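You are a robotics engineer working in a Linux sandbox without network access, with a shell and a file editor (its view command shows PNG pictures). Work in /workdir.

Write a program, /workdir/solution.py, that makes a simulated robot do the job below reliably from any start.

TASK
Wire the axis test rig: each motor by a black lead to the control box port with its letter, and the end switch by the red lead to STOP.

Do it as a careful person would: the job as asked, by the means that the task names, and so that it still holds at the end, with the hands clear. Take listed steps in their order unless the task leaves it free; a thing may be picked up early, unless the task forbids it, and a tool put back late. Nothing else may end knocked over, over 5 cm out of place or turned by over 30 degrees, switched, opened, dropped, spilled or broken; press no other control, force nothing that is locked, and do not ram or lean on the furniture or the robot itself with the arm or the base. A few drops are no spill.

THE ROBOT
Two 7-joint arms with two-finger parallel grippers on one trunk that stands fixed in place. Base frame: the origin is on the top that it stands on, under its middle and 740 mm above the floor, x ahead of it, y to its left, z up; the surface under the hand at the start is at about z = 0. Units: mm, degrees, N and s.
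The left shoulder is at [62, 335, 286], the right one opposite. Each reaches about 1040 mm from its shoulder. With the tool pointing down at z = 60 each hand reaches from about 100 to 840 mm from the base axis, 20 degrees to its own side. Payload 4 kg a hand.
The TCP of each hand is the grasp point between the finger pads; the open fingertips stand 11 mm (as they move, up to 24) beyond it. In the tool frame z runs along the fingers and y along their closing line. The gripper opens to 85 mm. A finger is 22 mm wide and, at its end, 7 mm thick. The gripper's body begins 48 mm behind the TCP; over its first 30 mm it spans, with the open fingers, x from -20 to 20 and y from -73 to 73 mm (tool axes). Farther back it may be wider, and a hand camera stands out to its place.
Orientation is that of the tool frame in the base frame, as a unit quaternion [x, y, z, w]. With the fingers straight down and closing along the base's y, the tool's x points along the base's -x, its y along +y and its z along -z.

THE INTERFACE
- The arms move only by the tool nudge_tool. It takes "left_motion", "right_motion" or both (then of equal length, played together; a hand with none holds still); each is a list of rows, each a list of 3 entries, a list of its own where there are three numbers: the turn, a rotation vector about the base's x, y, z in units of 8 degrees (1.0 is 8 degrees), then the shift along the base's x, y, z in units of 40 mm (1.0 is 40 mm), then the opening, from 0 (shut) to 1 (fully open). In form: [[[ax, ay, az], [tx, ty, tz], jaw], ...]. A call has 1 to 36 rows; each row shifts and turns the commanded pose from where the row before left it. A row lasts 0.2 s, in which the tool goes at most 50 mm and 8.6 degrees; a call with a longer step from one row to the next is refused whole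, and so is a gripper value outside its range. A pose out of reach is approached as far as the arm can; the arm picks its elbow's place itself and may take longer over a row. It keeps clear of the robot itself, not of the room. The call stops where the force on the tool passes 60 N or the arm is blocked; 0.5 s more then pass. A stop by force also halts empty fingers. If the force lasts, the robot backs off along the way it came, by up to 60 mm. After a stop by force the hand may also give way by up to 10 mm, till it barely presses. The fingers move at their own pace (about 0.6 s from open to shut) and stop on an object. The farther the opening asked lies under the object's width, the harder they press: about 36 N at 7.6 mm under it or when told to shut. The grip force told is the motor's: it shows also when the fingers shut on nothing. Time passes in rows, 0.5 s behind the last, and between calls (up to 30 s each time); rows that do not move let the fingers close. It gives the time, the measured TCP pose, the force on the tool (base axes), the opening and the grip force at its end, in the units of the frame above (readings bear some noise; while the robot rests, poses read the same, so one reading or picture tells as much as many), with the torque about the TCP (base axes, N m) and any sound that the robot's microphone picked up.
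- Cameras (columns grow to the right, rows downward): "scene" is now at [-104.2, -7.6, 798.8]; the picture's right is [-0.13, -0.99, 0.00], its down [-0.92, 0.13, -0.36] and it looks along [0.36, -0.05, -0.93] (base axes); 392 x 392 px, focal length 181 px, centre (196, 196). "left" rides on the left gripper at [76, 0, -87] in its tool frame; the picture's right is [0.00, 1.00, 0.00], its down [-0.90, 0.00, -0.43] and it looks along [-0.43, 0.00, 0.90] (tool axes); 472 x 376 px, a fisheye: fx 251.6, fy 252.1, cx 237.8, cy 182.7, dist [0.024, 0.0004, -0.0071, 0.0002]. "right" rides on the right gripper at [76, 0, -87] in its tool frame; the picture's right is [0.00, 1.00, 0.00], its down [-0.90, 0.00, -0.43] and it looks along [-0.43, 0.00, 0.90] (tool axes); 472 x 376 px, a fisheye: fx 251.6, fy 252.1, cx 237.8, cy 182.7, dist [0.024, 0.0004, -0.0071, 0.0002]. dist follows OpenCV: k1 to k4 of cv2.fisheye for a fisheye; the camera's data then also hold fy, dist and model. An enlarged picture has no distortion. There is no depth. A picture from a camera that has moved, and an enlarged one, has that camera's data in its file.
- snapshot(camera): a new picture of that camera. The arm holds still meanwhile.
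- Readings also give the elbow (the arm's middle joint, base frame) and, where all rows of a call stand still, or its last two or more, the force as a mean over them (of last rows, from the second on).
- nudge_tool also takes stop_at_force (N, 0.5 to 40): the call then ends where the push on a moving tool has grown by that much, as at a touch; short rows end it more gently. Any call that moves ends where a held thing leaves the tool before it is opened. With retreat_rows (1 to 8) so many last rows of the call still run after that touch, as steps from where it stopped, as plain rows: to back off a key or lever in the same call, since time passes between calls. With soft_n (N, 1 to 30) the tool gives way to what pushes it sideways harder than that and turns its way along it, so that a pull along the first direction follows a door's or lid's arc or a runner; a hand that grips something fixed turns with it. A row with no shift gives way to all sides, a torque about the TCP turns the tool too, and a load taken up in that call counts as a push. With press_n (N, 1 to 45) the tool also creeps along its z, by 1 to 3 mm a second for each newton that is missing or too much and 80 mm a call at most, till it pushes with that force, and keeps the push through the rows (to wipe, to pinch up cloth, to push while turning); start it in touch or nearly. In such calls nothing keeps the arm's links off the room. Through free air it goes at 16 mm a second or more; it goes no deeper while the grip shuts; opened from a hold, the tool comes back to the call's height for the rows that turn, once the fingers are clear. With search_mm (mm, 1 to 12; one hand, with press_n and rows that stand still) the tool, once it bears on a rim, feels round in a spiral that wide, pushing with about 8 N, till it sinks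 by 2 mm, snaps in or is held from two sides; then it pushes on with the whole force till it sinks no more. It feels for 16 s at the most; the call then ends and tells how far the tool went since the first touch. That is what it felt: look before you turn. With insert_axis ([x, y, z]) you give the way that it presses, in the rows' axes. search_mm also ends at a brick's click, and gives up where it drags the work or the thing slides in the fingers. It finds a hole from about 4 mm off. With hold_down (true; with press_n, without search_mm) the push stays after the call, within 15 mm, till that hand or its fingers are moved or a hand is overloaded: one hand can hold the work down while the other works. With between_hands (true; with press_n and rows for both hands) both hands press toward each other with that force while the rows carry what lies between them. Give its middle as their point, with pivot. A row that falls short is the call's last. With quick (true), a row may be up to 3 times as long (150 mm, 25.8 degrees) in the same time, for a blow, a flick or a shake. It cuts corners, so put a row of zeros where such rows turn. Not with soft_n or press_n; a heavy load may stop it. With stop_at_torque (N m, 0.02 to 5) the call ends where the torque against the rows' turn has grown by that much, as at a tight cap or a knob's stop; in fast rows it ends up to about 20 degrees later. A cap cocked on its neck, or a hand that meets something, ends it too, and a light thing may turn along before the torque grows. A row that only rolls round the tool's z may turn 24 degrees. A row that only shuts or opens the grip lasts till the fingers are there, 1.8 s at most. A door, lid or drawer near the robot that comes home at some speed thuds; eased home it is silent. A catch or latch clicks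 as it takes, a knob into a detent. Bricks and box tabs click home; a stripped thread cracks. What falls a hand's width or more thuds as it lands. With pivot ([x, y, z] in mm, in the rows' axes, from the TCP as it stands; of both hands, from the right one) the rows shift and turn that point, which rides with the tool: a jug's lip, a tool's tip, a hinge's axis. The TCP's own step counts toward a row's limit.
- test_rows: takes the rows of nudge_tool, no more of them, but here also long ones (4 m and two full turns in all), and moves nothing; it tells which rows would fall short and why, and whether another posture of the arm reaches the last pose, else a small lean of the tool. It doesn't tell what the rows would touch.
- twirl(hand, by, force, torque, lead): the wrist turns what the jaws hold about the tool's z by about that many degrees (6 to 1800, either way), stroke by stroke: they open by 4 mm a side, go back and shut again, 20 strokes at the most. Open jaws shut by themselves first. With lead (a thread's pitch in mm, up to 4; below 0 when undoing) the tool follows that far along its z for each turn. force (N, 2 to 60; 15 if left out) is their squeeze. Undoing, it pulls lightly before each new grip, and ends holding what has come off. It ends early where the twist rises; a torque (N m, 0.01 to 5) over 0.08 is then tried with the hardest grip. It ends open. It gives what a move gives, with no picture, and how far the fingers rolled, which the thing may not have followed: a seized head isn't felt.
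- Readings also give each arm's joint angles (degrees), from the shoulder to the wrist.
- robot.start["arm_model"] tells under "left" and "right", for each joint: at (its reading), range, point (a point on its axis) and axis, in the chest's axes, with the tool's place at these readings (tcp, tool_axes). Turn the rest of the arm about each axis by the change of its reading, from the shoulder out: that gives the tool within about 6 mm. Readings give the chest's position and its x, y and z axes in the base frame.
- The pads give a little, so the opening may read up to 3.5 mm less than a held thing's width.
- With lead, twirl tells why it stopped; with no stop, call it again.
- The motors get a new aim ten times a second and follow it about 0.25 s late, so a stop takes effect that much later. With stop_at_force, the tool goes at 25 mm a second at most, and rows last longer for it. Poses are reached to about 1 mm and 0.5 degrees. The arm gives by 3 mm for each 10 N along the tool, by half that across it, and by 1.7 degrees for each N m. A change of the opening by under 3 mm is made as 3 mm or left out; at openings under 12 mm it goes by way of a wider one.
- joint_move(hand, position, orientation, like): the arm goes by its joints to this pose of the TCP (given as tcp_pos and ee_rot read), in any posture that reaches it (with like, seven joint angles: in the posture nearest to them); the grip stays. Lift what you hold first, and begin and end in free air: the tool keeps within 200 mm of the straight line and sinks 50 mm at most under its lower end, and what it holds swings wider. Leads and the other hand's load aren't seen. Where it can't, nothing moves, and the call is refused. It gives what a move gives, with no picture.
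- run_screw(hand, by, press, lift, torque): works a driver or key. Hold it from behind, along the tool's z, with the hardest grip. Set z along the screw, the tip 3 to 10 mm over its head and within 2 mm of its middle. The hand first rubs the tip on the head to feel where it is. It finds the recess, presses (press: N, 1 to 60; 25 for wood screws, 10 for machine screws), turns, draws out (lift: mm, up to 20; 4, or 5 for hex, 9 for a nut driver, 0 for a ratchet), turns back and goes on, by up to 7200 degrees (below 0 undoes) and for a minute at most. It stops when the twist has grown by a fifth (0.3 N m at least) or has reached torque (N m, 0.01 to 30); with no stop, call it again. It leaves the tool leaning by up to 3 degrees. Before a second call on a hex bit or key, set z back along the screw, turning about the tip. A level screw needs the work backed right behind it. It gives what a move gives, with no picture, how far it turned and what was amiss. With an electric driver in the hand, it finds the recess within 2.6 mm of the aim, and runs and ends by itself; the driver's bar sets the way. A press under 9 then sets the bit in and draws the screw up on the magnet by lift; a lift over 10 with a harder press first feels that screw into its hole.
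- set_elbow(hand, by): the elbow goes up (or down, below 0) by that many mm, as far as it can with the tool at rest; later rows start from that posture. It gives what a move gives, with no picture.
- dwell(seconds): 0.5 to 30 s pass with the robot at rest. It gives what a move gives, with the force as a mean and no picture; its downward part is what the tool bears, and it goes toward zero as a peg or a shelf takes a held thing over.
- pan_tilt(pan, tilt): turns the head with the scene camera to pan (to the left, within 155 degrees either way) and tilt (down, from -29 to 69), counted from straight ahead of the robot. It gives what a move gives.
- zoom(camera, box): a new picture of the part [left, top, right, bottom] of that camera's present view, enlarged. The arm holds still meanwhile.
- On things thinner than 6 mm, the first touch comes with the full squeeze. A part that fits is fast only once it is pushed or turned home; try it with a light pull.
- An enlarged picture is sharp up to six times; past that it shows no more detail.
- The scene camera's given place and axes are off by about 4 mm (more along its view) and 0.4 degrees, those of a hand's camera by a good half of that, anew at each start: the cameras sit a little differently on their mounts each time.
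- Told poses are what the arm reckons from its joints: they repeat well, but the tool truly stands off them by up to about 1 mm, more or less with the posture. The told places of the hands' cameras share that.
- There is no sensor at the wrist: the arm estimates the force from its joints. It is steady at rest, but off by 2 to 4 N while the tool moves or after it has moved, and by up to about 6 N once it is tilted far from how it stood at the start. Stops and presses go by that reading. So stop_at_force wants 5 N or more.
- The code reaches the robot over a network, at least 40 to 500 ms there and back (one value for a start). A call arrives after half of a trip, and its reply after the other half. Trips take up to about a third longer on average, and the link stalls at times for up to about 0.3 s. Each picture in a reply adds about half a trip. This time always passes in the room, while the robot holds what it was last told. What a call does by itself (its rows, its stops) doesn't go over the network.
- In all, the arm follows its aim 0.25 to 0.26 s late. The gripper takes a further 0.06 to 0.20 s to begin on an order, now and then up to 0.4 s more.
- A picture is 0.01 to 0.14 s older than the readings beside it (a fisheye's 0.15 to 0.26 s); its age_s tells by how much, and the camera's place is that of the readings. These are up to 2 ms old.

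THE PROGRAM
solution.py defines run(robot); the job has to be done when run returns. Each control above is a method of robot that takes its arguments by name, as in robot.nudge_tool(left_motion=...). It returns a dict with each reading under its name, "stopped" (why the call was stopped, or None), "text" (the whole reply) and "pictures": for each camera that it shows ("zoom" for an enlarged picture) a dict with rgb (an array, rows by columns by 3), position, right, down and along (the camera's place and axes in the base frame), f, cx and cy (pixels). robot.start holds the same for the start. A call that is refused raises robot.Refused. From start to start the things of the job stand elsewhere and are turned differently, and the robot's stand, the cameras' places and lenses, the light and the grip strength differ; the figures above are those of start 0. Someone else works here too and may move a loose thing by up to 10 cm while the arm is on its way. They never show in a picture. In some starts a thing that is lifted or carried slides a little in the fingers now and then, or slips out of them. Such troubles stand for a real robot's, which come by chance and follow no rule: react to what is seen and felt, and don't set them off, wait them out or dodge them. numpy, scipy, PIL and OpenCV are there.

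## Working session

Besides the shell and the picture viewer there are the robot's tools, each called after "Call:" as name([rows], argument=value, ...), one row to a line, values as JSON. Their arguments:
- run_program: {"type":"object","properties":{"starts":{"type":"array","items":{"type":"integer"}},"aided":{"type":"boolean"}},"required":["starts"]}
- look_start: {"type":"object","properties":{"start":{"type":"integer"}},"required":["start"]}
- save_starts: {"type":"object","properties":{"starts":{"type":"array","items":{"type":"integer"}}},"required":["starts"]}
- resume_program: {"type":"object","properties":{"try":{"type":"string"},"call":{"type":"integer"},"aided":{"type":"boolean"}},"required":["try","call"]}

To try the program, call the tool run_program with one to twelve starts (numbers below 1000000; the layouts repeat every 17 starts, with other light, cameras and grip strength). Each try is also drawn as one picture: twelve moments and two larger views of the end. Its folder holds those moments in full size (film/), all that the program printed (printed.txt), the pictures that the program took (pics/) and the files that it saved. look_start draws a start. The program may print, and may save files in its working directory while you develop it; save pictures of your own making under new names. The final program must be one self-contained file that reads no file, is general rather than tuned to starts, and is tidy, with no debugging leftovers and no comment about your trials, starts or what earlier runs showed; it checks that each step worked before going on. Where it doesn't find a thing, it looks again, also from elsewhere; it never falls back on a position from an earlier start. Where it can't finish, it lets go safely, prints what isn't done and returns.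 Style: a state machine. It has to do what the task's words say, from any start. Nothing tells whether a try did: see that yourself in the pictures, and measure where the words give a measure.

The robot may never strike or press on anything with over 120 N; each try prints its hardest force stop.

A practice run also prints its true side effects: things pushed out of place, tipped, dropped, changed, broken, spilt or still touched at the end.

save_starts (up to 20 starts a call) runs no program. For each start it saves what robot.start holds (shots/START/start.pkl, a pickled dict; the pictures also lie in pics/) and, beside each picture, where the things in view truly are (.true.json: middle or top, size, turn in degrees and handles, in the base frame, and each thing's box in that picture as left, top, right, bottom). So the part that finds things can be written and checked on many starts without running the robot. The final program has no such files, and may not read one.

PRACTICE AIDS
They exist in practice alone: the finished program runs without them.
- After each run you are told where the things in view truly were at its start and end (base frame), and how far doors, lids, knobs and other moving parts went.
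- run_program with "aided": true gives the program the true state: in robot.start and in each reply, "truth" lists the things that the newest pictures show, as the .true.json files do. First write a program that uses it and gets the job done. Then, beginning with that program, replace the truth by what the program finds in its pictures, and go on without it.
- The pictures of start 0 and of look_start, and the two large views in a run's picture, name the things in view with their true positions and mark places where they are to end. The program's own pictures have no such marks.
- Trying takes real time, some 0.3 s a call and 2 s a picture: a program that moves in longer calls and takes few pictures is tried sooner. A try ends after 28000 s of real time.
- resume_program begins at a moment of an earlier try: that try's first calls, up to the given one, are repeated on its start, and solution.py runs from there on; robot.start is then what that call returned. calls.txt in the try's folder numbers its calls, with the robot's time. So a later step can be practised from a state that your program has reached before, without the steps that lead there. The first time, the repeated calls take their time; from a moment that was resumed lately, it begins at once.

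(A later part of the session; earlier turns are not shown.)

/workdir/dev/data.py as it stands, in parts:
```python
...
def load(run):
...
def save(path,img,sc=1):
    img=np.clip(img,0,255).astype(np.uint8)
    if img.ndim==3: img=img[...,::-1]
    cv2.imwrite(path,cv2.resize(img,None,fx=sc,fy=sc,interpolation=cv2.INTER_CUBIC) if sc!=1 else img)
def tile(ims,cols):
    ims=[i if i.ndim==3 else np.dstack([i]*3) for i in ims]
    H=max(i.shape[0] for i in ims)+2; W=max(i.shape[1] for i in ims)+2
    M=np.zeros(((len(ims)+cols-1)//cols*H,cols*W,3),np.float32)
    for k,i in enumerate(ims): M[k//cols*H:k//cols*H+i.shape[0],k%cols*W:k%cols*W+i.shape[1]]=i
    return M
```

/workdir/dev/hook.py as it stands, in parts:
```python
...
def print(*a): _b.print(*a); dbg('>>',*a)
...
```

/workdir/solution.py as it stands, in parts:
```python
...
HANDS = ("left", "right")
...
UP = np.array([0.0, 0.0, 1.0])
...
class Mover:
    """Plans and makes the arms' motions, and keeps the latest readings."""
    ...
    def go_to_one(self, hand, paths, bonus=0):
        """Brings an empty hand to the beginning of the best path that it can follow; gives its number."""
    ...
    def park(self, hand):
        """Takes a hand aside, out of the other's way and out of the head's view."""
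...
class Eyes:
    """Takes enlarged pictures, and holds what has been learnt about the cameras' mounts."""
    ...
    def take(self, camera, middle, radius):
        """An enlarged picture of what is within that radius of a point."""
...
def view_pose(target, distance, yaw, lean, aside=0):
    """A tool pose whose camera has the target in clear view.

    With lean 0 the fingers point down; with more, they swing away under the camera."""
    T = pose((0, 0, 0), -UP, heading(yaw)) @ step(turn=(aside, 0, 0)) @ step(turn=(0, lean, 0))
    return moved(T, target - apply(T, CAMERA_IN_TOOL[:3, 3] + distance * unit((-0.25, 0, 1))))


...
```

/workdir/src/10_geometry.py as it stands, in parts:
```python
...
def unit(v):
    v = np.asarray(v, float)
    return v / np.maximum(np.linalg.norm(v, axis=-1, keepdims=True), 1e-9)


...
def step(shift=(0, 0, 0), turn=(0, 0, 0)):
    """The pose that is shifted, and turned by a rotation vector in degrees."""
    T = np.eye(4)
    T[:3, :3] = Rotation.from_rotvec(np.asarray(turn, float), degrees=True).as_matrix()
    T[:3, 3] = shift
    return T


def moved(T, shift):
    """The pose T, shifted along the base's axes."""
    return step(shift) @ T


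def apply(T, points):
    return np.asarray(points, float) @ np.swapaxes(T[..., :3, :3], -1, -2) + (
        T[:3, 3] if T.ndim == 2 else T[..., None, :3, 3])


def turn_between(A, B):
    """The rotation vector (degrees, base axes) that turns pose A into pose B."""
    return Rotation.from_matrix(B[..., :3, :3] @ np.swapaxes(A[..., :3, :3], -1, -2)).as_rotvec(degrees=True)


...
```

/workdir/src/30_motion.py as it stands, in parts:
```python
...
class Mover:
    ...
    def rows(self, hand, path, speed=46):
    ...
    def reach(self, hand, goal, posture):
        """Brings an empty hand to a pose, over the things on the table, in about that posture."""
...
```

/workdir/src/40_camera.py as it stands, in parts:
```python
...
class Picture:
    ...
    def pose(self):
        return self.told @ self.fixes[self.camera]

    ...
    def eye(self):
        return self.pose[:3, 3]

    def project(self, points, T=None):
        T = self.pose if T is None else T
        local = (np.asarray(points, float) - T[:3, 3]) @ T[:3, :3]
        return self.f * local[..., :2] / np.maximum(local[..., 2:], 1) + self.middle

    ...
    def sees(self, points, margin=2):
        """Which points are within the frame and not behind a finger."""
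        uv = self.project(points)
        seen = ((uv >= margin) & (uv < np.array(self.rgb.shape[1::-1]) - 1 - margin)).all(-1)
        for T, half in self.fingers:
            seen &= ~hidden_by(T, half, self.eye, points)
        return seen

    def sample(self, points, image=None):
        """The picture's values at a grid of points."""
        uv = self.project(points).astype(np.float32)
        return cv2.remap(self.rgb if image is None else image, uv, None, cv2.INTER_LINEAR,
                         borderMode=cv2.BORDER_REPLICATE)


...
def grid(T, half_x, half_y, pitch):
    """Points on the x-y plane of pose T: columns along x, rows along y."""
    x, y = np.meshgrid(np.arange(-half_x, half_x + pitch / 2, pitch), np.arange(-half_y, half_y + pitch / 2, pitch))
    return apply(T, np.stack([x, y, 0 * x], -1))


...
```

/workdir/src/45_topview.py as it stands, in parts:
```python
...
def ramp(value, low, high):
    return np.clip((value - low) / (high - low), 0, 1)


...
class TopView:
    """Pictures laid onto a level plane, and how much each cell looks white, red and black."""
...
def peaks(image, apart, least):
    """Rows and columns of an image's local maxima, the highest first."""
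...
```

Call:
run_program(starts=[2,3,5,7,9,10], aided=true)

```text
start 2: the program ran to its end; ended at 151 s after 68 calls; force stops 0; side effects: none; picture: runs/012_start2/film.png
truly, at the start (base frame, mm): black motor lead middle [78.0, -122.0, 21.0]; motor plug middle [77.0, -150.0, 6.0], turned 103.0 degrees; motor plug middle [38.0, -160.0, 6.0], turned -45.0 degrees; black motor lead middle [-61.0, -150.0, 6.0]; black motor lead middle [360.0, 83.0, 4.0]; motor plug middle [273.0, 127.0, 6.0], turned 97.0 degrees; motor plug middle [297.0, 158.0, 6.0], turned 103.0 degrees; red switch lead middle [178.0, -135.0, 13.0]; switch plug middle [187.0, -223.0, 6.0], turned -26.0 degrees; switch plug middle [146.0, -221.0, 6.0], turned -168.0 degrees; axis test rig middle [356.0, -159.0, 34.0], turned 70.0 degrees; yellow towel middle [253.0, -606.0, 19.0], its own corners [[196.0, -553.0, 1.0], [156.0, -627.0, 1.0], [375.0, -639.0, 1.0], [322.0, -476.0, 1.0]], 27% lying open
truly, at the end (base frame, mm): black motor lead middle [78.0, -122.0, 21.0]; motor plug middle [77.0, -150.0, 6.0], turned 103.0 degrees; motor plug middle [38.0, -160.0, 6.0], turned -45.0 degrees; black motor lead middle [-61.0, -150.0, 6.0]; black motor lead middle [360.0, 83.0, 4.0]; motor plug middle [273.0, 127.0, 6.0], turned 97.0 degrees; motor plug middle [297.0, 158.0, 6.0], turned 103.0 degrees; red switch lead middle [178.0, -135.0, 13.0]; switch plug middle [187.0, -223.0, 6.0], turned -26.0 degrees; switch plug middle [146.0, -221.0, 6.0], turned -168.0 degrees; folded orange t-shirt middle [401.0, 613.0, 31.0], turned 91.0 degrees; folded orange t-shirt middle [395.0, 606.0, 10.0], turned 89.0 degrees; orange t-shirt middle [256.0, 393.0, 30.0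], its own corners (two of the hem, then the upper outer ends) [[235.0, 316.0, 2.0], [284.0, 382.0, 5.0], [341.0, 381.0, 1.0], [166.0, 338.0, 1.0]], the middle of its top edge [280.0, 491.0, 9.0], 18% lying open; yellow towel middle [253.0, -606.0, 19.0], its own corners [[196.0, -553.0, 1.0], [156.0, -627.0, 1.0], [375.0, -639.0, 1.0], [322.0, -476.0, 1.0]], 27% lying open; blue fuse middle [272.0, -766.0, 16.0], turned 90.0 degrees; memory stick middle [232.0, -766.0, 28.0], turned 90.0 degrees
cpu 2.8 calls 68

start 3: the program ran to its end; ended at 96 s after 64 calls; force stops 0; side effects: none; picture: runs/012_start3/film.png
truly, at the start (base frame, mm): black motor lead middle [466.0, -12.0, 5.0]; motor plug middle [424.0, 77.0, 6.0], turned 172.0 degrees; motor plug middle [463.0, 85.0, 6.0], turned 143.0 degrees; black motor lead middle [503.0, 7.0, 11.0]; motor plug middle [504.0, 106.0, 6.0], turned 124.0 degrees; motor plug middle [542.0, 95.0, 6.0], turned 117.0 degrees; black motor lead middle [6.0, -234.0, 5.0]; motor plug middle [84.0, -201.0, 6.0], turned 80.0 degrees; motor plug middle [101.0, -237.0, 6.0], turned 6.0 degrees; red switch lead middle [347.0, 47.0, 16.0]; switch plug middle [344.0, 131.0, 6.0], turned 177.0 degrees; switch plug middle [384.0, 127.0, 6.0], turned -5.0 degrees; axis test rig middle [196.0, 37.0, 34.0], turned -85.0 degrees
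truly, at the end (base frame, mm): black motor lead middle [466.0, -12.0, 5.0]; motor plug middle [424.0, 77.0, 6.0], turned 172.0 degrees; motor plug middle [463.0, 85.0, 6.0], turned 143.0 degrees; black motor lead middle [503.0, 7.0, 11.0]; motor plug middle [504.0, 106.0, 6.0], turned 124.0 degrees; motor plug middle [542.0, 95.0, 6.0], turned 117.0 degrees; black motor lead middle [6.0, -234.0, 5.0]; motor plug middle [84.0, -201.0, 6.0], turned 80.0 degrees; motor plug middle [101.0, -237.0, 6.0], turned 6.0 degrees; red switch lead middle [347.0, 47.0, 16.0]; switch plug middle [344.0, 131.0, 6.0], turned 177.0 degrees; switch plug middle [384.0, 127.0, 6.0], turned -5.0 degrees; orange t-shirt middle [245.0, -493.0, 30.0], its own corners (two of the hem, then the upper outer ends) [[266.0, -416.0, 2.0], [216.0, -482.0, 5.0], [159.0, -481.0, 1.0], [334.0, -438.0, 1.0]], the middle of its top edge [220.0, -591.0, 9.0], 18% lying open; yellow towel middle [247.0, 506.0, 19.0], its own corners [[304.0, 453.0, 1.0], [344.0, 527.0, 1.0], [125.0, 539.0, 1.0], [177.0, 376.0, 1.0]], 27% lying open; orange terminal plug middle [312.0, 666.0, 18.0], turned -90.0 degrees; memory stick middle [268.0, 666.0, 28.0], turned -90.0 degrees
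cpu 2.6 calls 64

start 5: the program ran to its end; ended at 93 s after 62 calls; force stops 0; side effects: none; picture: runs/012_start5/film.png
truly, at the start (base frame, mm): black motor lead middle [437.0, 81.0, 12.0]; motor plug middle [420.0, 176.0, 6.0], turned 41.0 degrees; motor plug middle [460.0, 176.0, 6.0], turned 15.0 degrees; black motor lead middle [577.0, 97.0, 16.0]; motor plug middle [512.0, 170.0, 6.0], turned -142.0 degrees; motor plug middle [548.0, 188.0, 6.0], turned 150.0 degrees; black motor lead middle [20.0, -217.0, 7.0]; motor plug middle [97.0, -171.0, 6.0], turned 86.0 degrees; motor plug middle [115.0, -208.0, 6.0], turned 1.0 degrees; red switch lead middle [396.0, 142.0, 4.0]; switch plug middle [347.0, 227.0, 6.0], turned -167.0 degrees; switch plug middle [385.0, 240.0, 6.0], turned 178.0 degrees; axis test rig middle [189.0, 51.0, 34.0], turned -80.0 degrees; orange t-shirt middle [245.0, -493.0, 30.0], its own corners (two of the hem, then the upper outer ends) [[266.0, -416.0, 2.0], [216.0, -482.0, 5.0], [159.0, -481.0, 1.0], [334.0, -438.0, 1.0]], the middle of its top edge [220.0, -591.0, 9.0], 18% lying open
truly, at the end (base frame, mm): black motor lead middle [437.0, 81.0, 12.0]; motor plug middle [420.0, 176.0, 6.0], turned 41.0 degrees; motor plug middle [460.0, 176.0, 6.0], turned 15.0 degrees; black motor lead middle [577.0, 97.0, 16.0]; motor plug middle [512.0, 170.0, 6.0], turned -142.0 degrees; motor plug middle [548.0, 188.0, 6.0], turned 150.0 degrees; black motor lead middle [20.0, -217.0, 7.0]; motor plug middle [97.0, -171.0, 6.0], turned 86.0 degrees; motor plug middle [115.0, -208.0, 6.0], turned 1.0 degrees; red switch lead middle [396.0, 142.0, 4.0]; switch plug middle [347.0, 227.0, 6.0], turned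 -167.0 degrees; switch plug middle [385.0, 240.0, 6.0], turned 178.0 degrees; orange t-shirt middle [245.0, -493.0, 30.0], its own corners (two of the hem, then the upper outer ends) [[266.0, -416.0, 2.0], [216.0, -482.0, 5.0], [159.0, -481.0, 1.0], [334.0, -438.0, 1.0]], the middle of its top edge [220.0, -591.0, 9.0], 18% lying open; yellow towel middle [247.0, 506.0, 19.0], its own corners [[304.0, 453.0, 1.0], [344.0, 527.0, 1.0], [125.0, 539.0, 1.0], [177.0, 376.0, 1.0]], 27% lying open; orange terminal plug middle [312.0, 666.0, 18.0], turned -90.0 degrees; memory stick middle [268.0, 666.0, 28.0], turned -90.0 degrees
cpu 2.5 calls 62

start 7: the program ran to its end; ended at 103 s after 63 calls; force stops 0; side effects: none; picture: runs/012_start7/film.png
truly, at the start (base frame, mm): black motor lead middle [450.0, 257.0, 15.0]; motor plug middle [441.0, 325.0, 6.0], turned -158.0 degrees; motor plug middle [481.0, 328.0, 6.0], turned -60.0 degrees; black motor lead middle [573.0, 120.0, 4.0]; motor plug middle [514.0, 197.0, 6.0], turned 72.0 degrees; motor plug middle [549.0, 216.0, 6.0], turned 80.0 degrees; black motor lead middle [0.0, -119.0, 12.0]; motor plug middle [77.0, -162.0, 6.0], turned 16.0 degrees; motor plug middle [54.0, -196.0, 6.0], turned -90.0 degrees; red switch lead middle [363.0, 201.0, 10.0]; switch plug middle [303.0, 266.0, 6.0], turned -72.0 degrees; switch plug middle [341.0, 279.0, 6.0], turned 110.0 degrees; axis test rig middle [178.0, 52.0, 34.0], turned -83.0 degrees
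truly, at the end (base frame, mm): black motor lead middle [450.0, 257.0, 15.0]; motor plug middle [441.0, 325.0, 6.0], turned -158.0 degrees; motor plug middle [481.0, 328.0, 6.0], turned -60.0 degrees; black motor lead middle [573.0, 120.0, 4.0]; motor plug middle [514.0, 197.0, 6.0], turned 72.0 degrees; motor plug middle [549.0, 216.0, 6.0], turned 80.0 degrees; black motor lead middle [0.0, -119.0, 12.0]; motor plug middle [77.0, -162.0, 6.0], turned 16.0 degrees; motor plug middle [54.0, -196.0, 6.0], turned -90.0 degrees; red switch lead middle [363.0, 201.0, 10.0]; switch plug middle [303.0, 266.0, 6.0], turned -72.0 degrees; switch plug middle [341.0, 279.0, 6.0], turned 110.0 degrees; orange t-shirt middle [245.0, -393.0, 30.0], its own corners (two of the hem, then the upper outer ends) [[266.0, -316.0, 2.0], [216.0, -382.0, 5.0], [159.0, -381.0, 1.0], [334.0, -338.0, 1.0]], the middle of its top edge [220.0, -492.0, 9.0], 18% lying open; yellow towel middle [247.0, 606.0, 19.0], its own corners [[304.0, 553.0, 1.0], [344.0, 627.0, 1.0], [125.0, 639.0, 1.0], [178.0, 476.0, 1.0]], 27% lying open; orange terminal plug middle [312.0, 766.0, 18.0], turned -90.0 degrees; memory stick middle [268.0, 766.0, 28.0], turned -90.0 degrees
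cpu 2.8 calls 63

start 9: the program ran to its end; ended at 114 s after 66 calls; force stops 0; side effects: none; picture: runs/012_start9/film.png
truly, at the start (base frame, mm): black motor lead middle [96.0, -166.0, 12.0]; motor plug middle [78.0, -221.0, 6.0], turned 74.0 degrees; motor plug middle [39.0, -212.0, 6.0], turned 169.0 degrees; black motor lead middle [-27.0, -183.0, 16.0]; black motor lead middle [309.0, 166.0, 15.0]; motor plug middle [228.0, 121.0, 6.0], turned 151.0 degrees; motor plug middle [211.0, 157.0, 6.0], turned 122.0 degrees; red switch lead middle [165.0, -211.0, 17.0]; switch plug middle [162.0, -260.0, 6.0], turned -14.0 degrees; switch plug middle [122.0, -254.0, 6.0], turned -145.0 degrees; axis test rig middle [345.0, -158.0, 34.0], turned 119.0 degrees; yellow towel middle [253.0, -606.0, 19.0], its own corners [[196.0, -553.0, 1.0], [156.0, -627.0, 1.0], [375.0, -639.0, 1.0], [322.0, -476.0, 1.0]], 27% lying open
truly, at the end (base frame, mm): black motor lead middle [96.0, -166.0, 12.0]; motor plug middle [78.0, -221.0, 6.0], turned 74.0 degrees; motor plug middle [39.0, -212.0, 6.0], turned 169.0 degrees; black motor lead middle [-27.0, -183.0, 16.0]; black motor lead middle [309.0, 166.0, 15.0]; motor plug middle [228.0, 121.0, 6.0], turned 151.0 degrees; motor plug middle [211.0, 157.0, 6.0], turned 122.0 degrees; red switch lead middle [165.0, -211.0, 17.0]; switch plug middle [162.0, -260.0, 6.0], turned -14.0 degrees; switch plug middle [122.0, -254.0, 6.0], turned -145.0 degrees; folded orange t-shirt middle [401.0, 613.0, 31.0], turned 91.0 degrees; folded orange t-shirt middle [395.0, 606.0, 10.0], turned 89.0 degrees; orange t-shirt middle [256.0, 393.0, 30.0], its own corners (two of the hem, then the upper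 outer ends) [[235.0, 316.0, 2.0], [284.0, 382.0, 5.0], [341.0, 381.0, 1.0], [166.0, 338.0, 1.0]], the middle of its top edge [280.0, 491.0, 9.0], 18% lying open; yellow towel middle [253.0, -606.0, 19.0], its own corners [[196.0, -553.0, 1.0], [156.0, -627.0, 1.0], [375.0, -639.0, 1.0], [322.0, -476.0, 1.0]], 27% lying open; blue fuse middle [272.0, -766.0, 16.0], turned 90.0 degrees; memory stick middle [232.0, -766.0, 28.0], turned 90.0 degrees
cpu 2.8 calls 66

start 10: the program ran to its end; ended at 130 s after 66 calls; force stops 0; side effects: none; picture: runs/012_start10/film.png
truly, at the start (base frame, mm): black motor lead middle [385.0, 130.0, 6.0]; motor plug middle [370.0, 226.0, 6.0], turned 68.0 degrees; motor plug middle [410.0, 226.0, 6.0], turned 46.0 degrees; black motor lead middle [437.0, 176.0, 5.0]; motor plug middle [443.0, 274.0, 6.0], turned -10.0 degrees; motor plug middle [481.0, 263.0, 6.0], turned 51.0 degrees; black motor lead middle [42.0, -194.0, 8.0]; motor plug middle [131.0, -210.0, 6.0], turned 49.0 degrees; motor plug middle [121.0, -249.0, 6.0], turned -34.0 degrees; red switch lead middle [321.0, 157.0, 5.0]; switch plug middle [288.0, 248.0, 6.0], turned 50.0 degrees; switch plug middle [327.0, 255.0, 6.0], turned 50.0 degrees; axis test rig middle [172.0, 19.0, 34.0], turned -87.0 degrees; orange t-shirt middle [195.0, -443.0, 30.0], its own corners (two of the hem, then the upper outer ends) [[216.0, -366.0, 2.0], [166.0, -432.0, 5.0], [109.0, -431.0, 1.0], [284.0, -388.0, 1.0]], the middle of its top edge [170.0, -541.0, 9.0], 18% lying open
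truly, at the end (base frame, mm): black motor lead middle [385.0, 130.0, 6.0]; motor plug middle [370.0, 226.0, 6.0], turned 68.0 degrees; motor plug middle [410.0, 226.0, 6.0], turned 46.0 degrees; black motor lead middle [437.0, 176.0, 5.0]; motor plug middle [443.0, 274.0, 6.0], turned -10.0 degrees; motor plug middle [481.0, 263.0, 6.0], turned 51.0 degrees; black motor lead middle [42.0, -194.0, 8.0]; motor plug middle [131.0, -210.0, 6.0], turned 49.0 degrees; motor plug middle [121.0, -249.0, 6.0], turned -34.0 degrees; red switch lead middle [321.0, 157.0, 5.0]; switch plug middle [288.0, 248.0, 6.0], turned 50.0 degrees; switch plug middle [327.0, 255.0, 6.0], turned 50.0 degrees; orange t-shirt middle [195.0, -443.0, 30.0], its own corners (two of the hem, then the upper outer ends) [[216.0, -366.0, 2.0], [166.0, -432.0, 5.0], [109.0, -431.0, 1.0], [284.0, -388.0, 1.0]], the middle of its top edge [170.0, -541.0, 9.0], 18% lying open; yellow towel middle [197.0, 556.0, 19.0], its own corners [[254.0, 503.0, 1.0], [294.0, 577.0, 1.0], [75.0, 589.0, 1.0], [127.0, 426.0, 1.0]], 27% lying open; orange terminal plug middle [262.0, 716.0, 18.0], turned -90.0 degrees; black terminal plug middle [304.0, 742.0, 18.0], turned -90.0 degrees
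cpu 2.8 calls 66
```

```bash
cd /workdir; cat > src/50_rig.py <<'E'

# ---------------------------------------------------------------- the rig
# In the rig's frame x runs along the row of ports and y points from the motors to the control box.

RIG_HALF = np.array([150.0, 95.0, 34.0])
PORTS = np.array([[x, 67.0, 56.0] for x in (-90, -30, 30, 90)])
PART_ROW = {"white": np.array([0, -21.0, 67.5]), "red": np.array([0, -31.0, 50.0])}
PORT_LETTER, PART_LETTER = (44.0, 56.0), (-75.0, 12.0)  # y and z of the letters
SLOT = {"white": (6.6, 13.6), "red": (6.6, 10.6)}
FINE = 1 / 3  # mm in a cell of a close view


@dataclass(eq=False)
class Socket:
    colour: str
    spot: np.ndarray
    filled: bool = False


def find_box(view):
    """The rig's pose and the place of the red port in its row, from a view at the ports' height."""
    size = (int(18 / view.pitch),) * 2
    white, red = (cv2.blur(view.marks[colour], size) for colour in ("white", "red"))
    turns = np.array([step(turn=(0, 0, yaw)) for yaw in np.arange(0, 360, 1.0)])
    gaps = (PORTS[1:] + PORTS[:-1]) / 2
    motors = np.linspace([-125, -30, 0], [125, -30, 0], 20)
    best = 0.25, None, None
    for cell in peaks(red, 20 / view.pitch, 0.3)[:40]:
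        for k in range(len(PORTS)):
            ports, between, row = (view.at(white, view.points[cell] + apply(turns, spots - PORTS[k]))
                                   for spots in (np.delete(PORTS, k, 0), gaps, motors))
            score = ports.min(1) + 0.3 * ports.mean(1) - between.max(1) + row.mean(1) - 0.3
            if score.max() > best[0]:
                T = turns[score.argmax()]
                best = score.max(), moved(T, (view.points[cell] - apply(T, PORTS[k])) * [1, 1, 0]), k
    return best[1:]


def slot_scores(picture, T, colour, reach):
    """How well a slot shows at each cell round pose T, and those cells' places."""
    x, y = np.meshgrid(np.arange(-8, 8.1, FINE), np.arange(-10, 10.1, FINE))
    outside = np.maximum(np.abs(x) - SLOT[colour][0] / 2, np.abs(y) - SLOT[colour][1] / 2)
    patch = picture.sample(grid(T, reach[0] + 8, reach[1] + 10, FINE))
    warmth = patch[..., 0] - 0.8 * patch[..., 2]
    scores = cv2.matchTemplate(warmth, ramp(outside, -0.8, 0.8).astype(np.float32), cv2.TM_CCOEFF_NORMED)
    points = grid(T, *reach, FINE)
    return scores * picture.sees(points, margin=10), points


def find_slot(picture, T, colour, reach):
    """The pixel of the middle of the slot that lies near pose T, if it shows clearly."""
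    scores, points = slot_scores(picture, T, colour, (reach, reach))
    top = scores > scores.max() - 0.04
    if scores.max() < 0.85 or top.sum() != top[1:-1, 1:-1].sum():
        return None
    return picture.project(np.average(points[top], axis=0, weights=scores[top] - scores.max() + 0.04))


def letter_shape(picture, T, bright):
    """The letter at pose T, cut out and brought to one size."""
    points = grid(T, 11, 11, FINE)
    if not picture.sees(points[::6, ::6]).all():
        return None
    grey = picture.sample(points).mean(-1)
    low, high = np.percentile(grey[15:-15, 15:-15], (4, 96))
    ink = ramp(grey, low, high) if bright else 1 - ramp(grey, low, high)
    labels, count = ndimage.label(ink > 0.62)
    rim = np.r_[labels[0], labels[-1], labels[:, 0], labels[:, -1]]
    sizes = np.where(np.isin(np.arange(count + 1), np.r_[0, rim]), 0, np.bincount(labels.ravel()))
    cut = ndimage.find_objects(labels)[sizes.argmax() - 1] if sizes.max() * FINE ** 2 > 20 else None
    if cut is None or min(ink[cut].shape) * FINE < 7:
        return None
    shape = cv2.GaussianBlur(cv2.resize(ink[cut], (24, 24)), (0, 0), 1)
    return unit((shape - shape.mean()).ravel())


class Rig:
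    """Where the rig and its sockets are."""

    def __init__(self, T, red_port):
        self.pose = T
        self.ports = [Socket("red" if k == red_port else "white", spot.copy()) for k, spot in enumerate(PORTS)]
        self.parts = []

    @property
    def body(self):
        return self.pose @ step((0, 0, RIG_HALF[2])), RIG_HALF

    def at(self, socket):
        return self.pose @ step(socket.spot)

    def sightings(self, pictures, reach):
        found = [(picture, socket, find_slot(picture, self.at(socket), socket.colour, reach))
                 for picture in pictures for socket in self.ports + self.parts if not socket.filled]
        return [sighting for sighting in found if sighting[2] is not None]

    def find_parts(self, pictures):
        """Finds the sockets of the three motors and the switch along their rows."""
        self.parts = []
        for colour, count in (("white", 3), ("red", 1)):
            row = self.pose @ step(PART_ROW[colour])
            scores = np.sort([slot_scores(picture, row, colour, (140, 6))[0] for picture in pictures], axis=0)
            spots = grid(step(PART_ROW[colour]), 140, 6, FINE)
            cells = peaks(scores[len(pictures) // 2:].mean(0), 30 / FINE, 0.7)[:count]
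            self.parts += [Socket(colour, spots[cell]) for cell in cells]
        return len(self.parts) == len(self.ports)

    def calibrate(self, pictures, fixes, reach):
        """Fits the rig's pose, its sockets and the cameras' mounts to the slots in many pictures."""
        seen = self.sightings(pictures, reach)
        sockets, start = self.ports + self.parts, self.pose
        spots = np.concatenate([PORTS] + [[socket.spot] for socket in self.parts])
        mount = [[4, 4, 6, 0.4, 0.4, 0.4] if camera == "scene" else [2.5] * 3 + [0.25] * 3 for camera in fixes]
        spread = np.r_[30, 30, 10, 3, np.ravel(mount), [PORT_SPREAD] * PORTS.size, [3] * 3 * len(self.parts)]

        def misses(scaled):
            rig, mounts, shifts = np.split(scaled * spread, [4, 4 + 6 * len(fixes)])
            self.pose = start @ step((*rig[:2], rig[3]), (0, 0, rig[2]))
            fixes.update({camera: step(v[:3], v[3:]) for camera, v in zip(fixes, mounts.reshape(-1, 6))})
            for socket, spot in zip(sockets, spots + shifts.reshape(-1, 3)):
                socket.spot = spot
            return np.r_[self.misses(seen).ravel() / 0.5, scaled]

        misses(optimize.least_squares(misses, np.zeros(len(spread)), loss="soft_l1", ftol=1e-4).x)
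        return seen

    def misses(self, seen):
        """By how many mm each sighting is off its socket."""
        points = apply(self.pose, [socket.spot for _, socket, _ in seen])
        return np.array([(picture.project(point) - pixel) * norm(point - picture.eye) / picture.f
                         for (picture, _, pixel), point in zip(seen, points)])

    def pairs(self, pictures):
        """Each port with the socket that its letter or colour names, the shortest span first."""
        def shapes(socket, place, bright):
            T = self.pose @ step((socket.spot[0], *place))
            found = (letter_shape(picture, T, bright) for picture in pictures)
            return [shape for shape in found if shape is not None]

        ports, motors = ([s for s in row if s.colour == "white"] for row in (self.ports, self.parts))
        letters = [shapes(s, PORT_LETTER, True) for s in ports], [shapes(s, PART_LETTER, False) for s in motors]
        if not all(letters[0] + letters[1]):
            return None
        alike = np.array([[np.median(np.inner(a, b)) for b in letters[1]] for a in letters[0]])
        self.alike = alike
        order = alike.argmax(1)
        if len(set(order)) < len(motors) or alike.max(1).min() < 0.7:
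            return None
        found = [(port, motors[k]) for port, k in zip(ports, order)]
        found.append(tuple(s for s in self.ports + self.parts if s.colour == "red"))
        return sorted(found, key=lambda pair: norm(pair[0].spot - pair[1].spot))
PORT_SPREAD=0.3
E
cat > dev/v3.py <<'E'
from data import *
import data
def calib(run,verbose=True):
    start,pics,fixes=load(run)
    tr=[t for t in start['truth'] if t['name']=='axis test rig'][0]
    t=time.time()
    V=TopView(pics[:6],(240,0,56),(410,620),2); T,k=find_box(V)
    if T is None: print(run,'not found'); return
    rig=Rig(T,k); y=np.degrees(np.arctan2(T[1,0],T[0,0]))
    P=[p for p in pics[6:] if p.f<700 or p.camera=='scene']
    s1=rig.calibrate(P,fixes,10); ok=rig.find_parts(P); s2=rig.calibrate(P,fixes,3)
    pr=rig.pairs(P)
    if verbose:
        print(run,'coarse',T[:2,3]-tr['centre'][:2],round(y-tr['yaw'],1),k,'fine',rig.pose[:3,3]-[*tr['centre'][:2],0],round(np.degrees(np.arctan2(rig.pose[1,0],rig.pose[0,0]))-tr['yaw'],1),'n',len(s1),len(s2),'of',8*len(P),'rms',rig.misses(s2).std().round(2),abs(rig.misses(s2)).max().round(2),'t',round(time.time()-t,1))
        print('  ',np.array([s.spot for s in rig.ports+sorted(rig.parts,key=lambda s:s.spot[0])]).round(1).tolist())
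        print('  ',[(c,F[:3,3].round(1).tolist(),turn_between(np.eye(4),F).round(2).tolist()) for c,F in fixes.items()])
        print('  ',pr and [(round(a.spot[0]),round(b.spot[0])) for a,b in pr], np.sort(getattr(rig,'alike',np.zeros((1,2))),1)[:,-2:].round(2).tolist())
    return start,pics,fixes,rig
RUNS=[r.split('/')[-1] for r in sorted(glob.glob('/workdir/runs/01[12]_*'))]
if __name__=='__main__':
    for run in sys.argv[1:] or RUNS: calib(run)
E
cd dev; python v3.py
```

```text
011_start0 coarse [ 2.25 -2.1 ] 1.0 3 fine [-0.02 -0.9  -0.58] 0.2 n 35 68 of 72 rms 0.64 1.85 t 2.3
   [[-90.0, 67.0, 56.1], [-30.0, 67.0, 56.0], [30.0, 67.0, 56.0], [90.0, 67.0, 55.9], [-108.3, -19.2, 67.8], [-36.1, -28.9, 50.0], [35.9, -19.0, 67.8], [107.9, -19.1, 67.5]]
   [('scene', [-0.9, 1.7, -1.9], [-0.07, -0.04, -0.5]), ('left', [1.1, -0.9, -0.0], [0.1, 0.27, -0.19]), ('right', [-0.3, 0.5, 2.7], [0.1, -0.09, -0.09])]
   None [[0.0, 0.0]]
011_start1 coarse [4.84 3.33] 1.0 3 fine [-0.92  0.01 -0.66] -0.0 n 33 71 of 72 rms 0.48 1.5 t 2.1
   [[-90.0, 67.0, 56.0], [-30.0, 67.0, 56.0], [30.0, 67.0, 56.0], [90.0, 67.0, 56.0], [-108.1, -19.1, 68.1], [-36.0, -29.1, 50.0], [36.0, -18.9, 68.3], [107.9, -18.8, 68.3]]
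   [('scene', [-0.2, 0.8, 2.7], [-0.24, 0.03, 0.06]), ('left', [-1.2, 0.4, 4.6], [0.09, 0.15, -0.12]), ('right', [1.4, 0.8, -0.4], [0.06, 0.02, 0.05])]
   None [[0.0, 0.0]]
011_start13 coarse [-9.53 -2.38] 0.0 3 fine [-0.45  0.28 -0.11] 0.6 n 9 44 of 72 rms 0.21 0.68 t 2.1
   [[-90.0, 67.0, 56.0], [-30.0, 67.0, 56.0], [30.0, 67.0, 56.0], [90.0, 67.0, 56.0], [-108.2, -18.4, 67.6], [-36.1, -28.8, 49.6], [35.8, -18.9, 67.8], [107.8, -19.1, 67.8]]
   [('scene', [-0.4, -1.9, -7.6], [0.35, -0.13, -0.26]), ('left', [0.3, -0.3, 3.2], [0.07, 0.12, -0.04]), ('right', [3.6, -0.2, 2.6], [0.07, -0.18, 0.07])]
   None [[0.0, 0.0]]
011_start4 coarse [-0.2  -2.62] -0.0 3 fine [-0.09  0.13 -0.12] 0.3 n 36 72 of 72 rms 0.38 1.09 t 2.4
   [[-90.0, 67.0, 56.0], [-30.0, 67.0, 56.0], [30.0, 67.0, 56.0], [90.0, 67.0, 56.0], [-108.1, -19.1, 67.7], [-36.0, -29.1, 49.8], [36.1, -19.1, 67.5], [108.3, -19.0, 67.4]]
   [('scene', [-0.5, 1.1, 1.5], [-0.14, 0.0, -0.27]), ('left', [0.8, 1.8, -0.7], [-0.0, 0.2, -0.06]), ('right', [-0.8, -0.1, 2.9], [-0.07, -0.07, 0.02])]
   None [[0.0, 0.0]]
012_start10 coarse [2.38 3.37] 0.0 3 fine [ 1.01 -0.23  0.29] -0.0 n 36 72 of 72 rms 0.26 0.66 t 2.6
   [[-90.0, 67.0, 56.0], [-30.0, 67.0, 56.0], [30.0, 67.0, 56.0], [90.0, 67.0, 56.0], [-108.1, -19.1, 67.9], [-36.0, -29.1, 50.0], [36.0, -19.0, 67.7], [108.3, -18.9, 67.6]]
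   [('scene', [1.7, 1.3, 3.2], [-0.15, 0.25, 0.09]), ('left', [0.3, -2.6, 1.9], [0.09, 0.05, 0.05]), ('right', [-2.8, -1.5, -2.5], [-0.0, -0.0, -0.04])]
   None [[0.0, 0.0]]
012_start2 coarse [-1.95 -1.91] 1.0 3 fine [-2.35  0.22  0.72] 0.3 n 36 66 of 72 rms 0.41 1.66 t 2.5
   [[-90.0, 67.0, 56.0], [-30.0, 67.0, 56.0], [30.0, 67.0, 56.0], [90.0, 67.0, 56.0], [-108.0, -19.0, 68.0], [-35.9, -29.0, 50.0], [36.0, -18.9, 67.9], [107.9, -19.2, 67.5]]
   [('scene', [-0.7, -0.4, 1.1], [0.03, -0.09, -0.21]), ('left', [-1.6, 1.2, 0.1], [0.09, -0.0, -0.26]), ('right', [0.8, -0.9, -0.8], [0.1, -0.28, 0.1])]
   None [[0.0, 0.0]]
012_start3 coarse [-4.04 -2.5 ] 1.0 3 fine [ 2.26 -0.35 -2.9 ] 0.2 n 33 69 of 72 rms 0.6 1.71 t 2.3
   [[-90.0, 67.0, 55.9], [-30.0, 67.0, 56.0], [30.0, 67.1, 56.0], [90.0, 67.0, 56.1], [-108.0, -19.2, 67.5], [-35.9, -29.0, 49.6], [36.0, -18.9, 67.4], [108.4, -18.9, 67.6]]
   [('scene', [0.8, -0.1, -8.9], [0.08, -0.02, -0.05]), ('left', [-0.6, -1.5, 4.6], [-0.17, 0.05, -0.11]), ('right', [-1.2, -1.2, 1.4], [0.07, -0.34, 0.2])]
   None [[0.0, 0.0]]
012_start5 coarse [-7.94 -3.44] 1.0 3 fine [-0.05  0.52 -0.26] 0.4 n 15 70 of 72 rms 0.32 1.05 t 2.3
   [[-90.1, 67.0, 56.0], [-30.0, 67.0, 56.0], [30.0, 67.1, 56.0], [90.1, 67.0, 56.0], [-108.2, -19.0, 67.8], [-36.0, -29.1, 49.9], [36.1, -19.1, 67.8], [108.5, -19.0, 67.2]]
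   [('scene', [-1.1, -1.3, 5.5], [0.19, -0.1, -0.1]), ('left', [-0.8, -2.9, 2.0], [-0.04, 0.1, 0.08]), ('right', [-0.4, -0.4, 1.2], [-0.04, 0.07, 0.15])]
   None [[0.0, 0.0]]
012_start7 coarse [ 0.53 -0.84] 0.0 3 fine [ 1.31  1.1  -0.07] 0.0 n 35 71 of 72 rms 0.29 0.72 t 2.4
   [[-90.0, 67.0, 56.0], [-30.0, 67.0, 56.0], [30.0, 67.1, 56.0], [90.0, 67.0, 56.0], [-108.1, -19.0, 68.0], [-36.1, -29.0, 50.0], [35.9, -19.0, 67.6], [108.2, -19.1, 67.5]]
   [('scene', [-1.0, -0.2, 1.3], [-0.05, -0.09, -0.12]), ('left', [0.8, 0.9, 1.4], [-0.03, 0.1, 0.02]), ('right', [-0.7, 0.2, 0.5], [-0.0, -0.11, 0.07])]
   None [[0.0, 0.0]]
012_start9 coarse [-4.77 -6.23] 0.0 3 fine [-1.97  0.05 -0.3 ] -0.6 n 32 65 of 72 rms 0.68 2.46 t 2.4
   [[-90.0, 67.0, 56.0], [-30.0, 66.9, 56.0], [30.0, 67.0, 56.0], [90.0, 67.0, 56.1], [-108.3, -19.0, 67.8], [-35.7, -28.5, 51.1], [36.0, -18.7, 68.8], [107.8, -18.7, 68.5]]
   [('scene', [-2.7, 0.5, 4.9], [0.03, -0.35, 0.23]), ('left', [-1.1, -1.2, 2.3], [0.15, 0.11, -0.18]), ('right', [1.4, -1.6, -0.9], [0.11, 0.23, 0.71])]
   None [[0.0, 0.0]]
```

```bash
cd /workdir; sed -i 's/np.array(\[0, -21.0, 67.5\])/np.array([0, -19.0, 68.0])/; s/np.array(\[0, -31.0, 50.0\])/np.array([0, -29.0, 50.0])/' src/50_rig.py; cat > dev/v4.py <<'E'
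from v3 import *
ims=[]
for run in ('012_start9','011_start0','012_start3'):
    start,pics,fixes,rig=calib(run,False)
    P=[p for p in pics[6:] if p.f<700 or p.camera=='scene']
    for p in P:
        s=rig.sightings([p],4)
        if s: m=rig.misses(s); print(run,p.n,p.camera,len(s),m.mean(0),m.std(0))
    if run!='011_start0':
      for p in P[:5]:
        ims+=[p.sample(grid(rig.pose@step((s.spot[0],*PORT_LETTER)),16,16,FINE))[::-1] for s in rig.ports]+[p.sample(grid(rig.pose@step((s.spot[0],*PART_LETTER)),16,16,FINE))[::-1] for s in rig.parts]
save('/workdir/dev/a.png',tile(ims,16))
E
cd dev; python v4.py; cat ../runs/012_start9/pics/01*_zoom.json | head -c 600
```

```text
012_start9 10 scene 8 [-0.  0.] [0.15 0.09]
012_start9 13 left 8 [0.36 0.24] [0.23 0.07]
012_start9 16 left 8 [-0.04 -0.55] [0.21 0.26]
012_start9 19 left 8 [-0.7   0.16] [0.27 0.02]
012_start9 22 left 8 [ 0.21 -0.05] [0.18 0.11]
012_start9 40 right 8 [-1.66 -0.18] [0.43 0.26]
012_start9 43 right 7 [0.77 2.1 ] [0.61 0.78]
012_start9 47 right 8 [ 1.55 -0.49] [0.33 0.32]
012_start9 51 right 8 [0.01 0.  ] [0.31 0.24]
011_start0 10 scene 8 [-0.03  0.  ] [0.26 0.08]
011_start0 13 left 8 [-0.31  0.26] [0.31 0.48]
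011_start0 16 left 8 [-0.9  -0.46] [0.29 0.44]
011_start0 19 left 7 [ 0.68 -0.44] [0.2  0.16]
011_start0 22 left 8 [0.34 0.42] [0.22 0.16]
011_start0 34 right 8 [ 0.91 -0.94] [0.31 0.83]
011_start0 37 right 7 [0.15 0.42] [0.15 0.19]
011_start0 40 right 8 [-0.14  0.66] [0.25 0.52]
011_start0 43 right 8 [-1.16 -0.69] [0.63 0.59]
012_start3 10 scene 8 [0. 0.] [0.09 0.07]
012_start3 13 left 8 [ 0.23 -0.12] [0.19 0.09]
012_start3 16 left 8 [-0.91 -1.08] [0.18 0.19]
012_start3 20 left 8 [0.02 0.46] [0.25 0.15]
012_start3 23 left 8 [0.33 0.29] [0.21 0.1 ]
012_start3 41 right 6 [-0.69  0.89] [0.35 0.3 ]
012_start3 44 right 8 [1.2  0.29] [0.29 0.33]
012_start3 47 right 8 [ 0.11 -0.18] [0.16 0.28]
012_start3 50 right 8 [-0.67 -0.54] [0.36 0.33]
{"position": [-105.9, -22.0, 800.4], "right": [-0.3766, -0.9264, 0.0], "down": [-0.854, 0.3471, -0.3876], "along": [0.3591, -0.146, -0.9218], "f": 690.6, "cx": 675.0, "cy": 177.8, "age_s": 0.021}{"position": [-105.9, -22.0, 800.4], "right": [-0.3766, -0.9264, 0.0], "down": [-0.854, 0.3471, -0.3876], "along": [0.3591, -0.146, -0.9218], "f": 877.5, "cx": 238.6, "cy": 330.6, "age_s": 0.038}{"position": [344.1, -121.4, 283.0], "right": [1.0, -0.0044, 0.0039], "down": [-0.0054, -0.9367, 0.3499], "along": [0.0021, -0.3499, -0.9367], "f": 286.0, "cx": 238.6, "cy": 303.2, "age_s": 0.161}{"position": [
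```

View /workdir/dev/a.png

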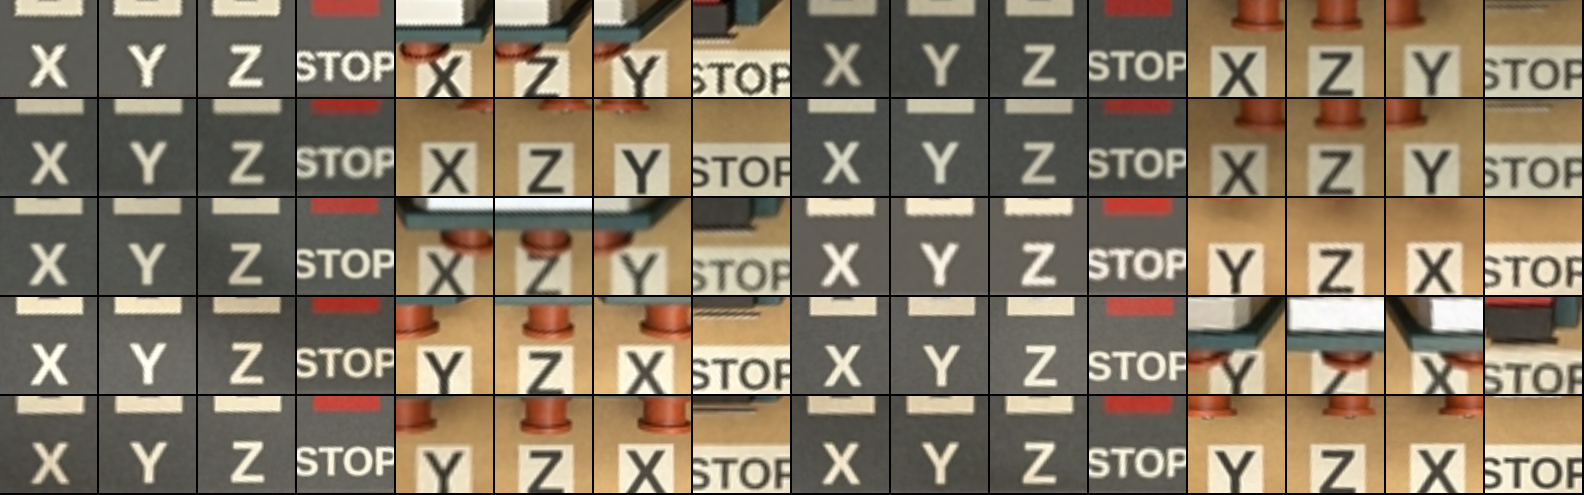

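```bash
cd /workdir; sed -i 's/(44.0, 56.0), (-75.0, 12.0)/(39.0, 56.0), (-83.5, 12.0)/' src/50_rig.py; cat > dev/collect3.py <<'E'
def run(robot):
    m=Mover(robot); e=Eyes(robot,m)
    T=robot.start['truth']
    rig=[t for t in T if t['name']=='axis test rig'][0]
    R=step((*rig['centre'][:2],35),(0,0,rig['yaw'])); m.things=[(R,np.array([150,95,35]))]
    for h in HANDS: m.park(h)
    for x in (30,430):
        for y in (-400,0,400): e.take('scene',np.array([x,y,0.]),240)
    c=R[:3,3]+UP*22
    e.take('scene',c,170)
    for h in HANDS:
        for yaw,lean in ((90,20),(0,-5),(270,20),(180,0)):
            opts=[(dy,dl,a,d) for dy in (0,-25,25) for dl in (0,-15,15) for a in (0,-15,15) for d in (230,280)]
            P=np.array([view_pose(c,d,yaw+dy,lean+dl,a) for dy,dl,a,d in opts])
            try: k=m.go_to_one(h,P[:,None],np.array([-abs(dy)/100-abs(dl)/50-abs(a)/60-(d-230)/200 for dy,dl,a,d in opts]))
            except Setback as w: print(w); continue
            e.take(h,c,150)
            m.now=robot.dwell(seconds=0.5)
            e.take(h,c,150)
            m.now=robot.dwell(seconds=2)
            e.take(h,c,150)
        m.park(h)
E
cat src/*.py dev/collect3.py dev/hook.py > solution.py; cd dev; python v3.py | grep -A0 -E "^   (None|\[\(-?[0-9])"
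```

```text
   [(30, 36), (-30, -108), (90, -36), (-90, 109)] [[0.37, 0.98], [0.41, 0.98], [0.38, 0.98]]
--
   [(30, 36), (-30, -108), (90, -36), (-90, 108)] [[0.36, 0.97], [0.42, 0.98], [0.37, 0.96]]
--
   [(30, 36), (-30, -108), (90, -36), (-90, 108)] [[0.38, 0.96], [0.4, 0.98], [0.4, 0.96]]
--
   [(30, 36), (-30, -108), (90, -36), (-90, 108)] [[0.38, 0.96], [0.4, 0.98], [0.4, 0.98]]
--
   [(30, 36), (-30, -108), (90, -36), (-90, 108)] [[0.38, 0.97], [0.42, 0.98], [0.4, 0.97]]
--
   [(30, 36), (-30, -108), (90, -36), (-90, 108)] [[0.4, 0.98], [0.42, 0.98], [0.39, 0.97]]
--
   [(30, 36), (-30, -108), (90, -36), (-90, 108)] [[0.37, 0.98], [0.4, 0.98], [0.41, 0.96]]
--
   [(30, 36), (-30, -108), (90, -36), (-90, 109)] [[0.38, 0.98], [0.43, 0.99], [0.38, 0.98]]
--
   [(30, 36), (-30, -108), (90, -36), (-90, 108)] [[0.38, 0.98], [0.4, 0.99], [0.4, 0.9]]
--
   [(30, 36), (-30, -108), (90, -36), (-90, 108)] [[0.39, 0.97], [0.41, 0.99], [0.39, 0.98]]
```

Call:
run_program(starts=[9], aided=true)

```text
start 9: the program ran to its end; ended at 105 s after 73 calls; force stops 0; side effects: none; picture: runs/013_start9/film.png
truly, at the start (base frame, mm): black motor lead middle [96.0, -166.0, 12.0]; motor plug middle [78.0, -221.0, 6.0], turned 74.0 degrees; motor plug middle [39.0, -212.0, 6.0], turned 169.0 degrees; black motor lead middle [-27.0, -183.0, 16.0]; black motor lead middle [309.0, 166.0, 15.0]; motor plug middle [228.0, 121.0, 6.0], turned 151.0 degrees; motor plug middle [211.0, 157.0, 6.0], turned 122.0 degrees; red switch lead middle [165.0, -211.0, 17.0]; switch plug middle [162.0, -260.0, 6.0], turned -14.0 degrees; switch plug middle [122.0, -254.0, 6.0], turned -145.0 degrees; axis test rig middle [345.0, -158.0, 34.0], turned 119.0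 degrees; yellow towel middle [253.0, -606.0, 19.0], its own corners [[196.0, -553.0, 1.0], [156.0, -627.0, 1.0], [375.0, -639.0, 1.0], [322.0, -476.0, 1.0]], 27% lying open
truly, at the end (base frame, mm): black motor lead middle [96.0, -166.0, 12.0]; motor plug middle [78.0, -221.0, 6.0], turned 74.0 degrees; motor plug middle [39.0, -212.0, 6.0], turned 169.0 degrees; black motor lead middle [-27.0, -183.0, 16.0]; motor plug middle [-2.0, -261.0, 6.0], turned 92.0 degrees; black motor lead middle [309.0, 166.0, 15.0]; motor plug middle [228.0, 121.0, 6.0], turned 151.0 degrees; motor plug middle [211.0, 157.0, 6.0], turned 122.0 degrees; red switch lead middle [165.0, -211.0, 17.0]; switch plug middle [162.0, -260.0, 6.0], turned -14.0 degrees; switch plug middle [122.0, -254.0, 6.0], turned -145.0 degrees; folded orange t-shirt middle [401.0, 613.0, 31.0], turned 91.0 degrees; folded orange t-shirt middle [395.0, 606.0, 10.0], turned 89.0 degrees; orange t-shirt middle [256.0, 393.0, 30.0], its own corners (two of the hem, then the upper outer ends) [[235.0, 316.0, 2.0], [284.0, 382.0, 5.0], [341.0, 381.0, 1.0], [166.0, 338.0, 1.0]], the middle of its top edge [280.0, 491.0, 9.0], 18% lying open; yellow towel middle [253.0, -606.0, 19.0], its own corners [[196.0, -553.0, 1.0], [156.0, -627.0, 1.0], [375.0, -639.0, 1.0], [322.0, -476.0, 1.0]], 27% lying open; memory stick middle [232.0, -766.0, 28.0], turned 90.0 degrees
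cpu 1.4 calls 73
```

```bash
cd /workdir; cat > dev/v4.py <<'E'
from v3 import *
start,pics,fixes=load('013_start9')
V=TopView(pics[:6],(240,0,56),(410,620),2); T,k=find_box(V)
for j in range(3):
    rig=Rig(T,k); P=[pics[6]]+pics[7+j::3]
    for c in fixes: fixes[c]=np.eye(4)
    rig.calibrate(P,fixes,10); rig.find_parts(P); s2=rig.calibrate(P,fixes,4)
    print(j,rig.pose[:3,3],rig.misses(s2).std(),[(c,F[:3,3].round(1).tolist(),turn_between(np.eye(4),F).round(2).tolist()) for c,F in fixes.items()])
for p in pics[6:]:
    s=rig.sightings([p],4); m=rig.misses(s); print(p.n,p.camera,len(s),m.mean(0),m.std(0),p.told[:3,3])
E
cd dev; python v4.py
```

```text
0 [ 343.33 -158.13   -1.01] 0.5958621486544219 [('scene', [-2.5, 0.1, 4.1], [-0.01, -0.34, 0.08]), ('left', [-0.8, -1.2, 2.5], [0.23, 0.17, -0.3]), ('right', [2.7, -1.9, 0.2], [-0.02, 0.03, 0.34])]
1 [ 343.21 -158.11   -0.07] 0.6845565826958049 [('scene', [-2.4, -0.0, 4.1], [0.01, -0.35, 0.09]), ('left', [-0.9, -1.4, 2.3], [0.14, 0.12, -0.3]), ('right', [2.9, -1.6, -0.8], [-0.01, -0.0, 0.33])]
2 [ 343.24 -158.1    -0.01] 0.6749983063287796 [('scene', [-2.3, -0.0, 4.1], [0.01, -0.35, 0.09]), ('left', [-0.9, -1.3, 2.3], [0.15, 0.12, -0.3]), ('right', [2.9, -1.6, -0.9], [-0.02, 0.01, 0.33])]
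10 scene 8 [-0.01  0.  ] [0.08 0.03] [-105.9  -22.   800.4]
13 left 8 [ 0.43 -0.04] [0.27 0.29] [ 343.4 -120.9  284.9]
15 left 8 [ 0.49 -0.17] [0.2  0.26] [ 343.5 -120.7  285.3]
17 left 8 [ 0.45 -0.17] [0.17 0.24] [ 343.5 -120.7  285.3]
20 left 8 [ 0.11 -1.19] [0.46 0.45] [ 418.4 -156.5  275.2]
22 left 8 [-0.17 -1.05] [0.38 0.3 ] [ 418.5 -156.5  275.2]
24 left 8 [-0.2  -0.97] [0.33 0.29] [ 418.6 -156.5  275.3]
27 left 8 [ 0.16 -0.25] [0.43 0.55] [ 342.6 -133.4  285.4]
29 left 8 [-1.06  0.24] [0.22 0.11] [ 342.6 -133.4  285.5]
31 left 8 [-1.04  0.25] [0.22 0.11] [ 342.6 -133.4  285.5]
34 left 8 [0.61 0.47] [0.2  0.15] [ 288.  -157.4  281.1]
36 left 8 [0.25 0.53] [0.09 0.08] [ 288.1 -157.3  281.1]
38 left 8 [0.32 0.47] [0.09 0.08] [ 288.1 -157.3  281. ]
44 right 8 [-0.73 -0.17] [0.16 0.29] [ 345.2 -180.5  284.9]
46 right 8 [-0.53  0.05] [0.09 0.19] [ 345.2 -180.5  285.2]
48 right 8 [-0.54  0.1 ] [0.08 0.17] [ 345.2 -180.5  285.1]
51 right 8 [0.22 1.6 ] [0.37 0.38] [ 418.6 -157.1  274.2]
53 right 8 [0.23 1.7 ] [0.35 0.45] [ 418.7 -157.1  274.3]
55 right 8 [0.24 1.74] [0.32 0.43] [ 418.7 -157.1  274.2]
59 right 8 [ 0.64 -0.35] [0.35 0.24] [ 344.6 -132.9  284.4]
61 right 8 [ 0.99 -0.47] [0.24 0.15] [ 344.5 -133.   284.6]
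63 right 8 [ 0.98 -0.4 ] [0.25 0.17] [ 344.5 -133.   284.6]
67 right 8 [-0.27 -0.38] [0.19 0.3 ] [ 289.  -157.9  278.8]
69 right 8 [-0.2  -0.32] [0.1 0.2] [ 289. -158.  279.]
71 right 8 [-0.25 -0.38] [0.1 0.2] [ 289. -158.  279.]
```

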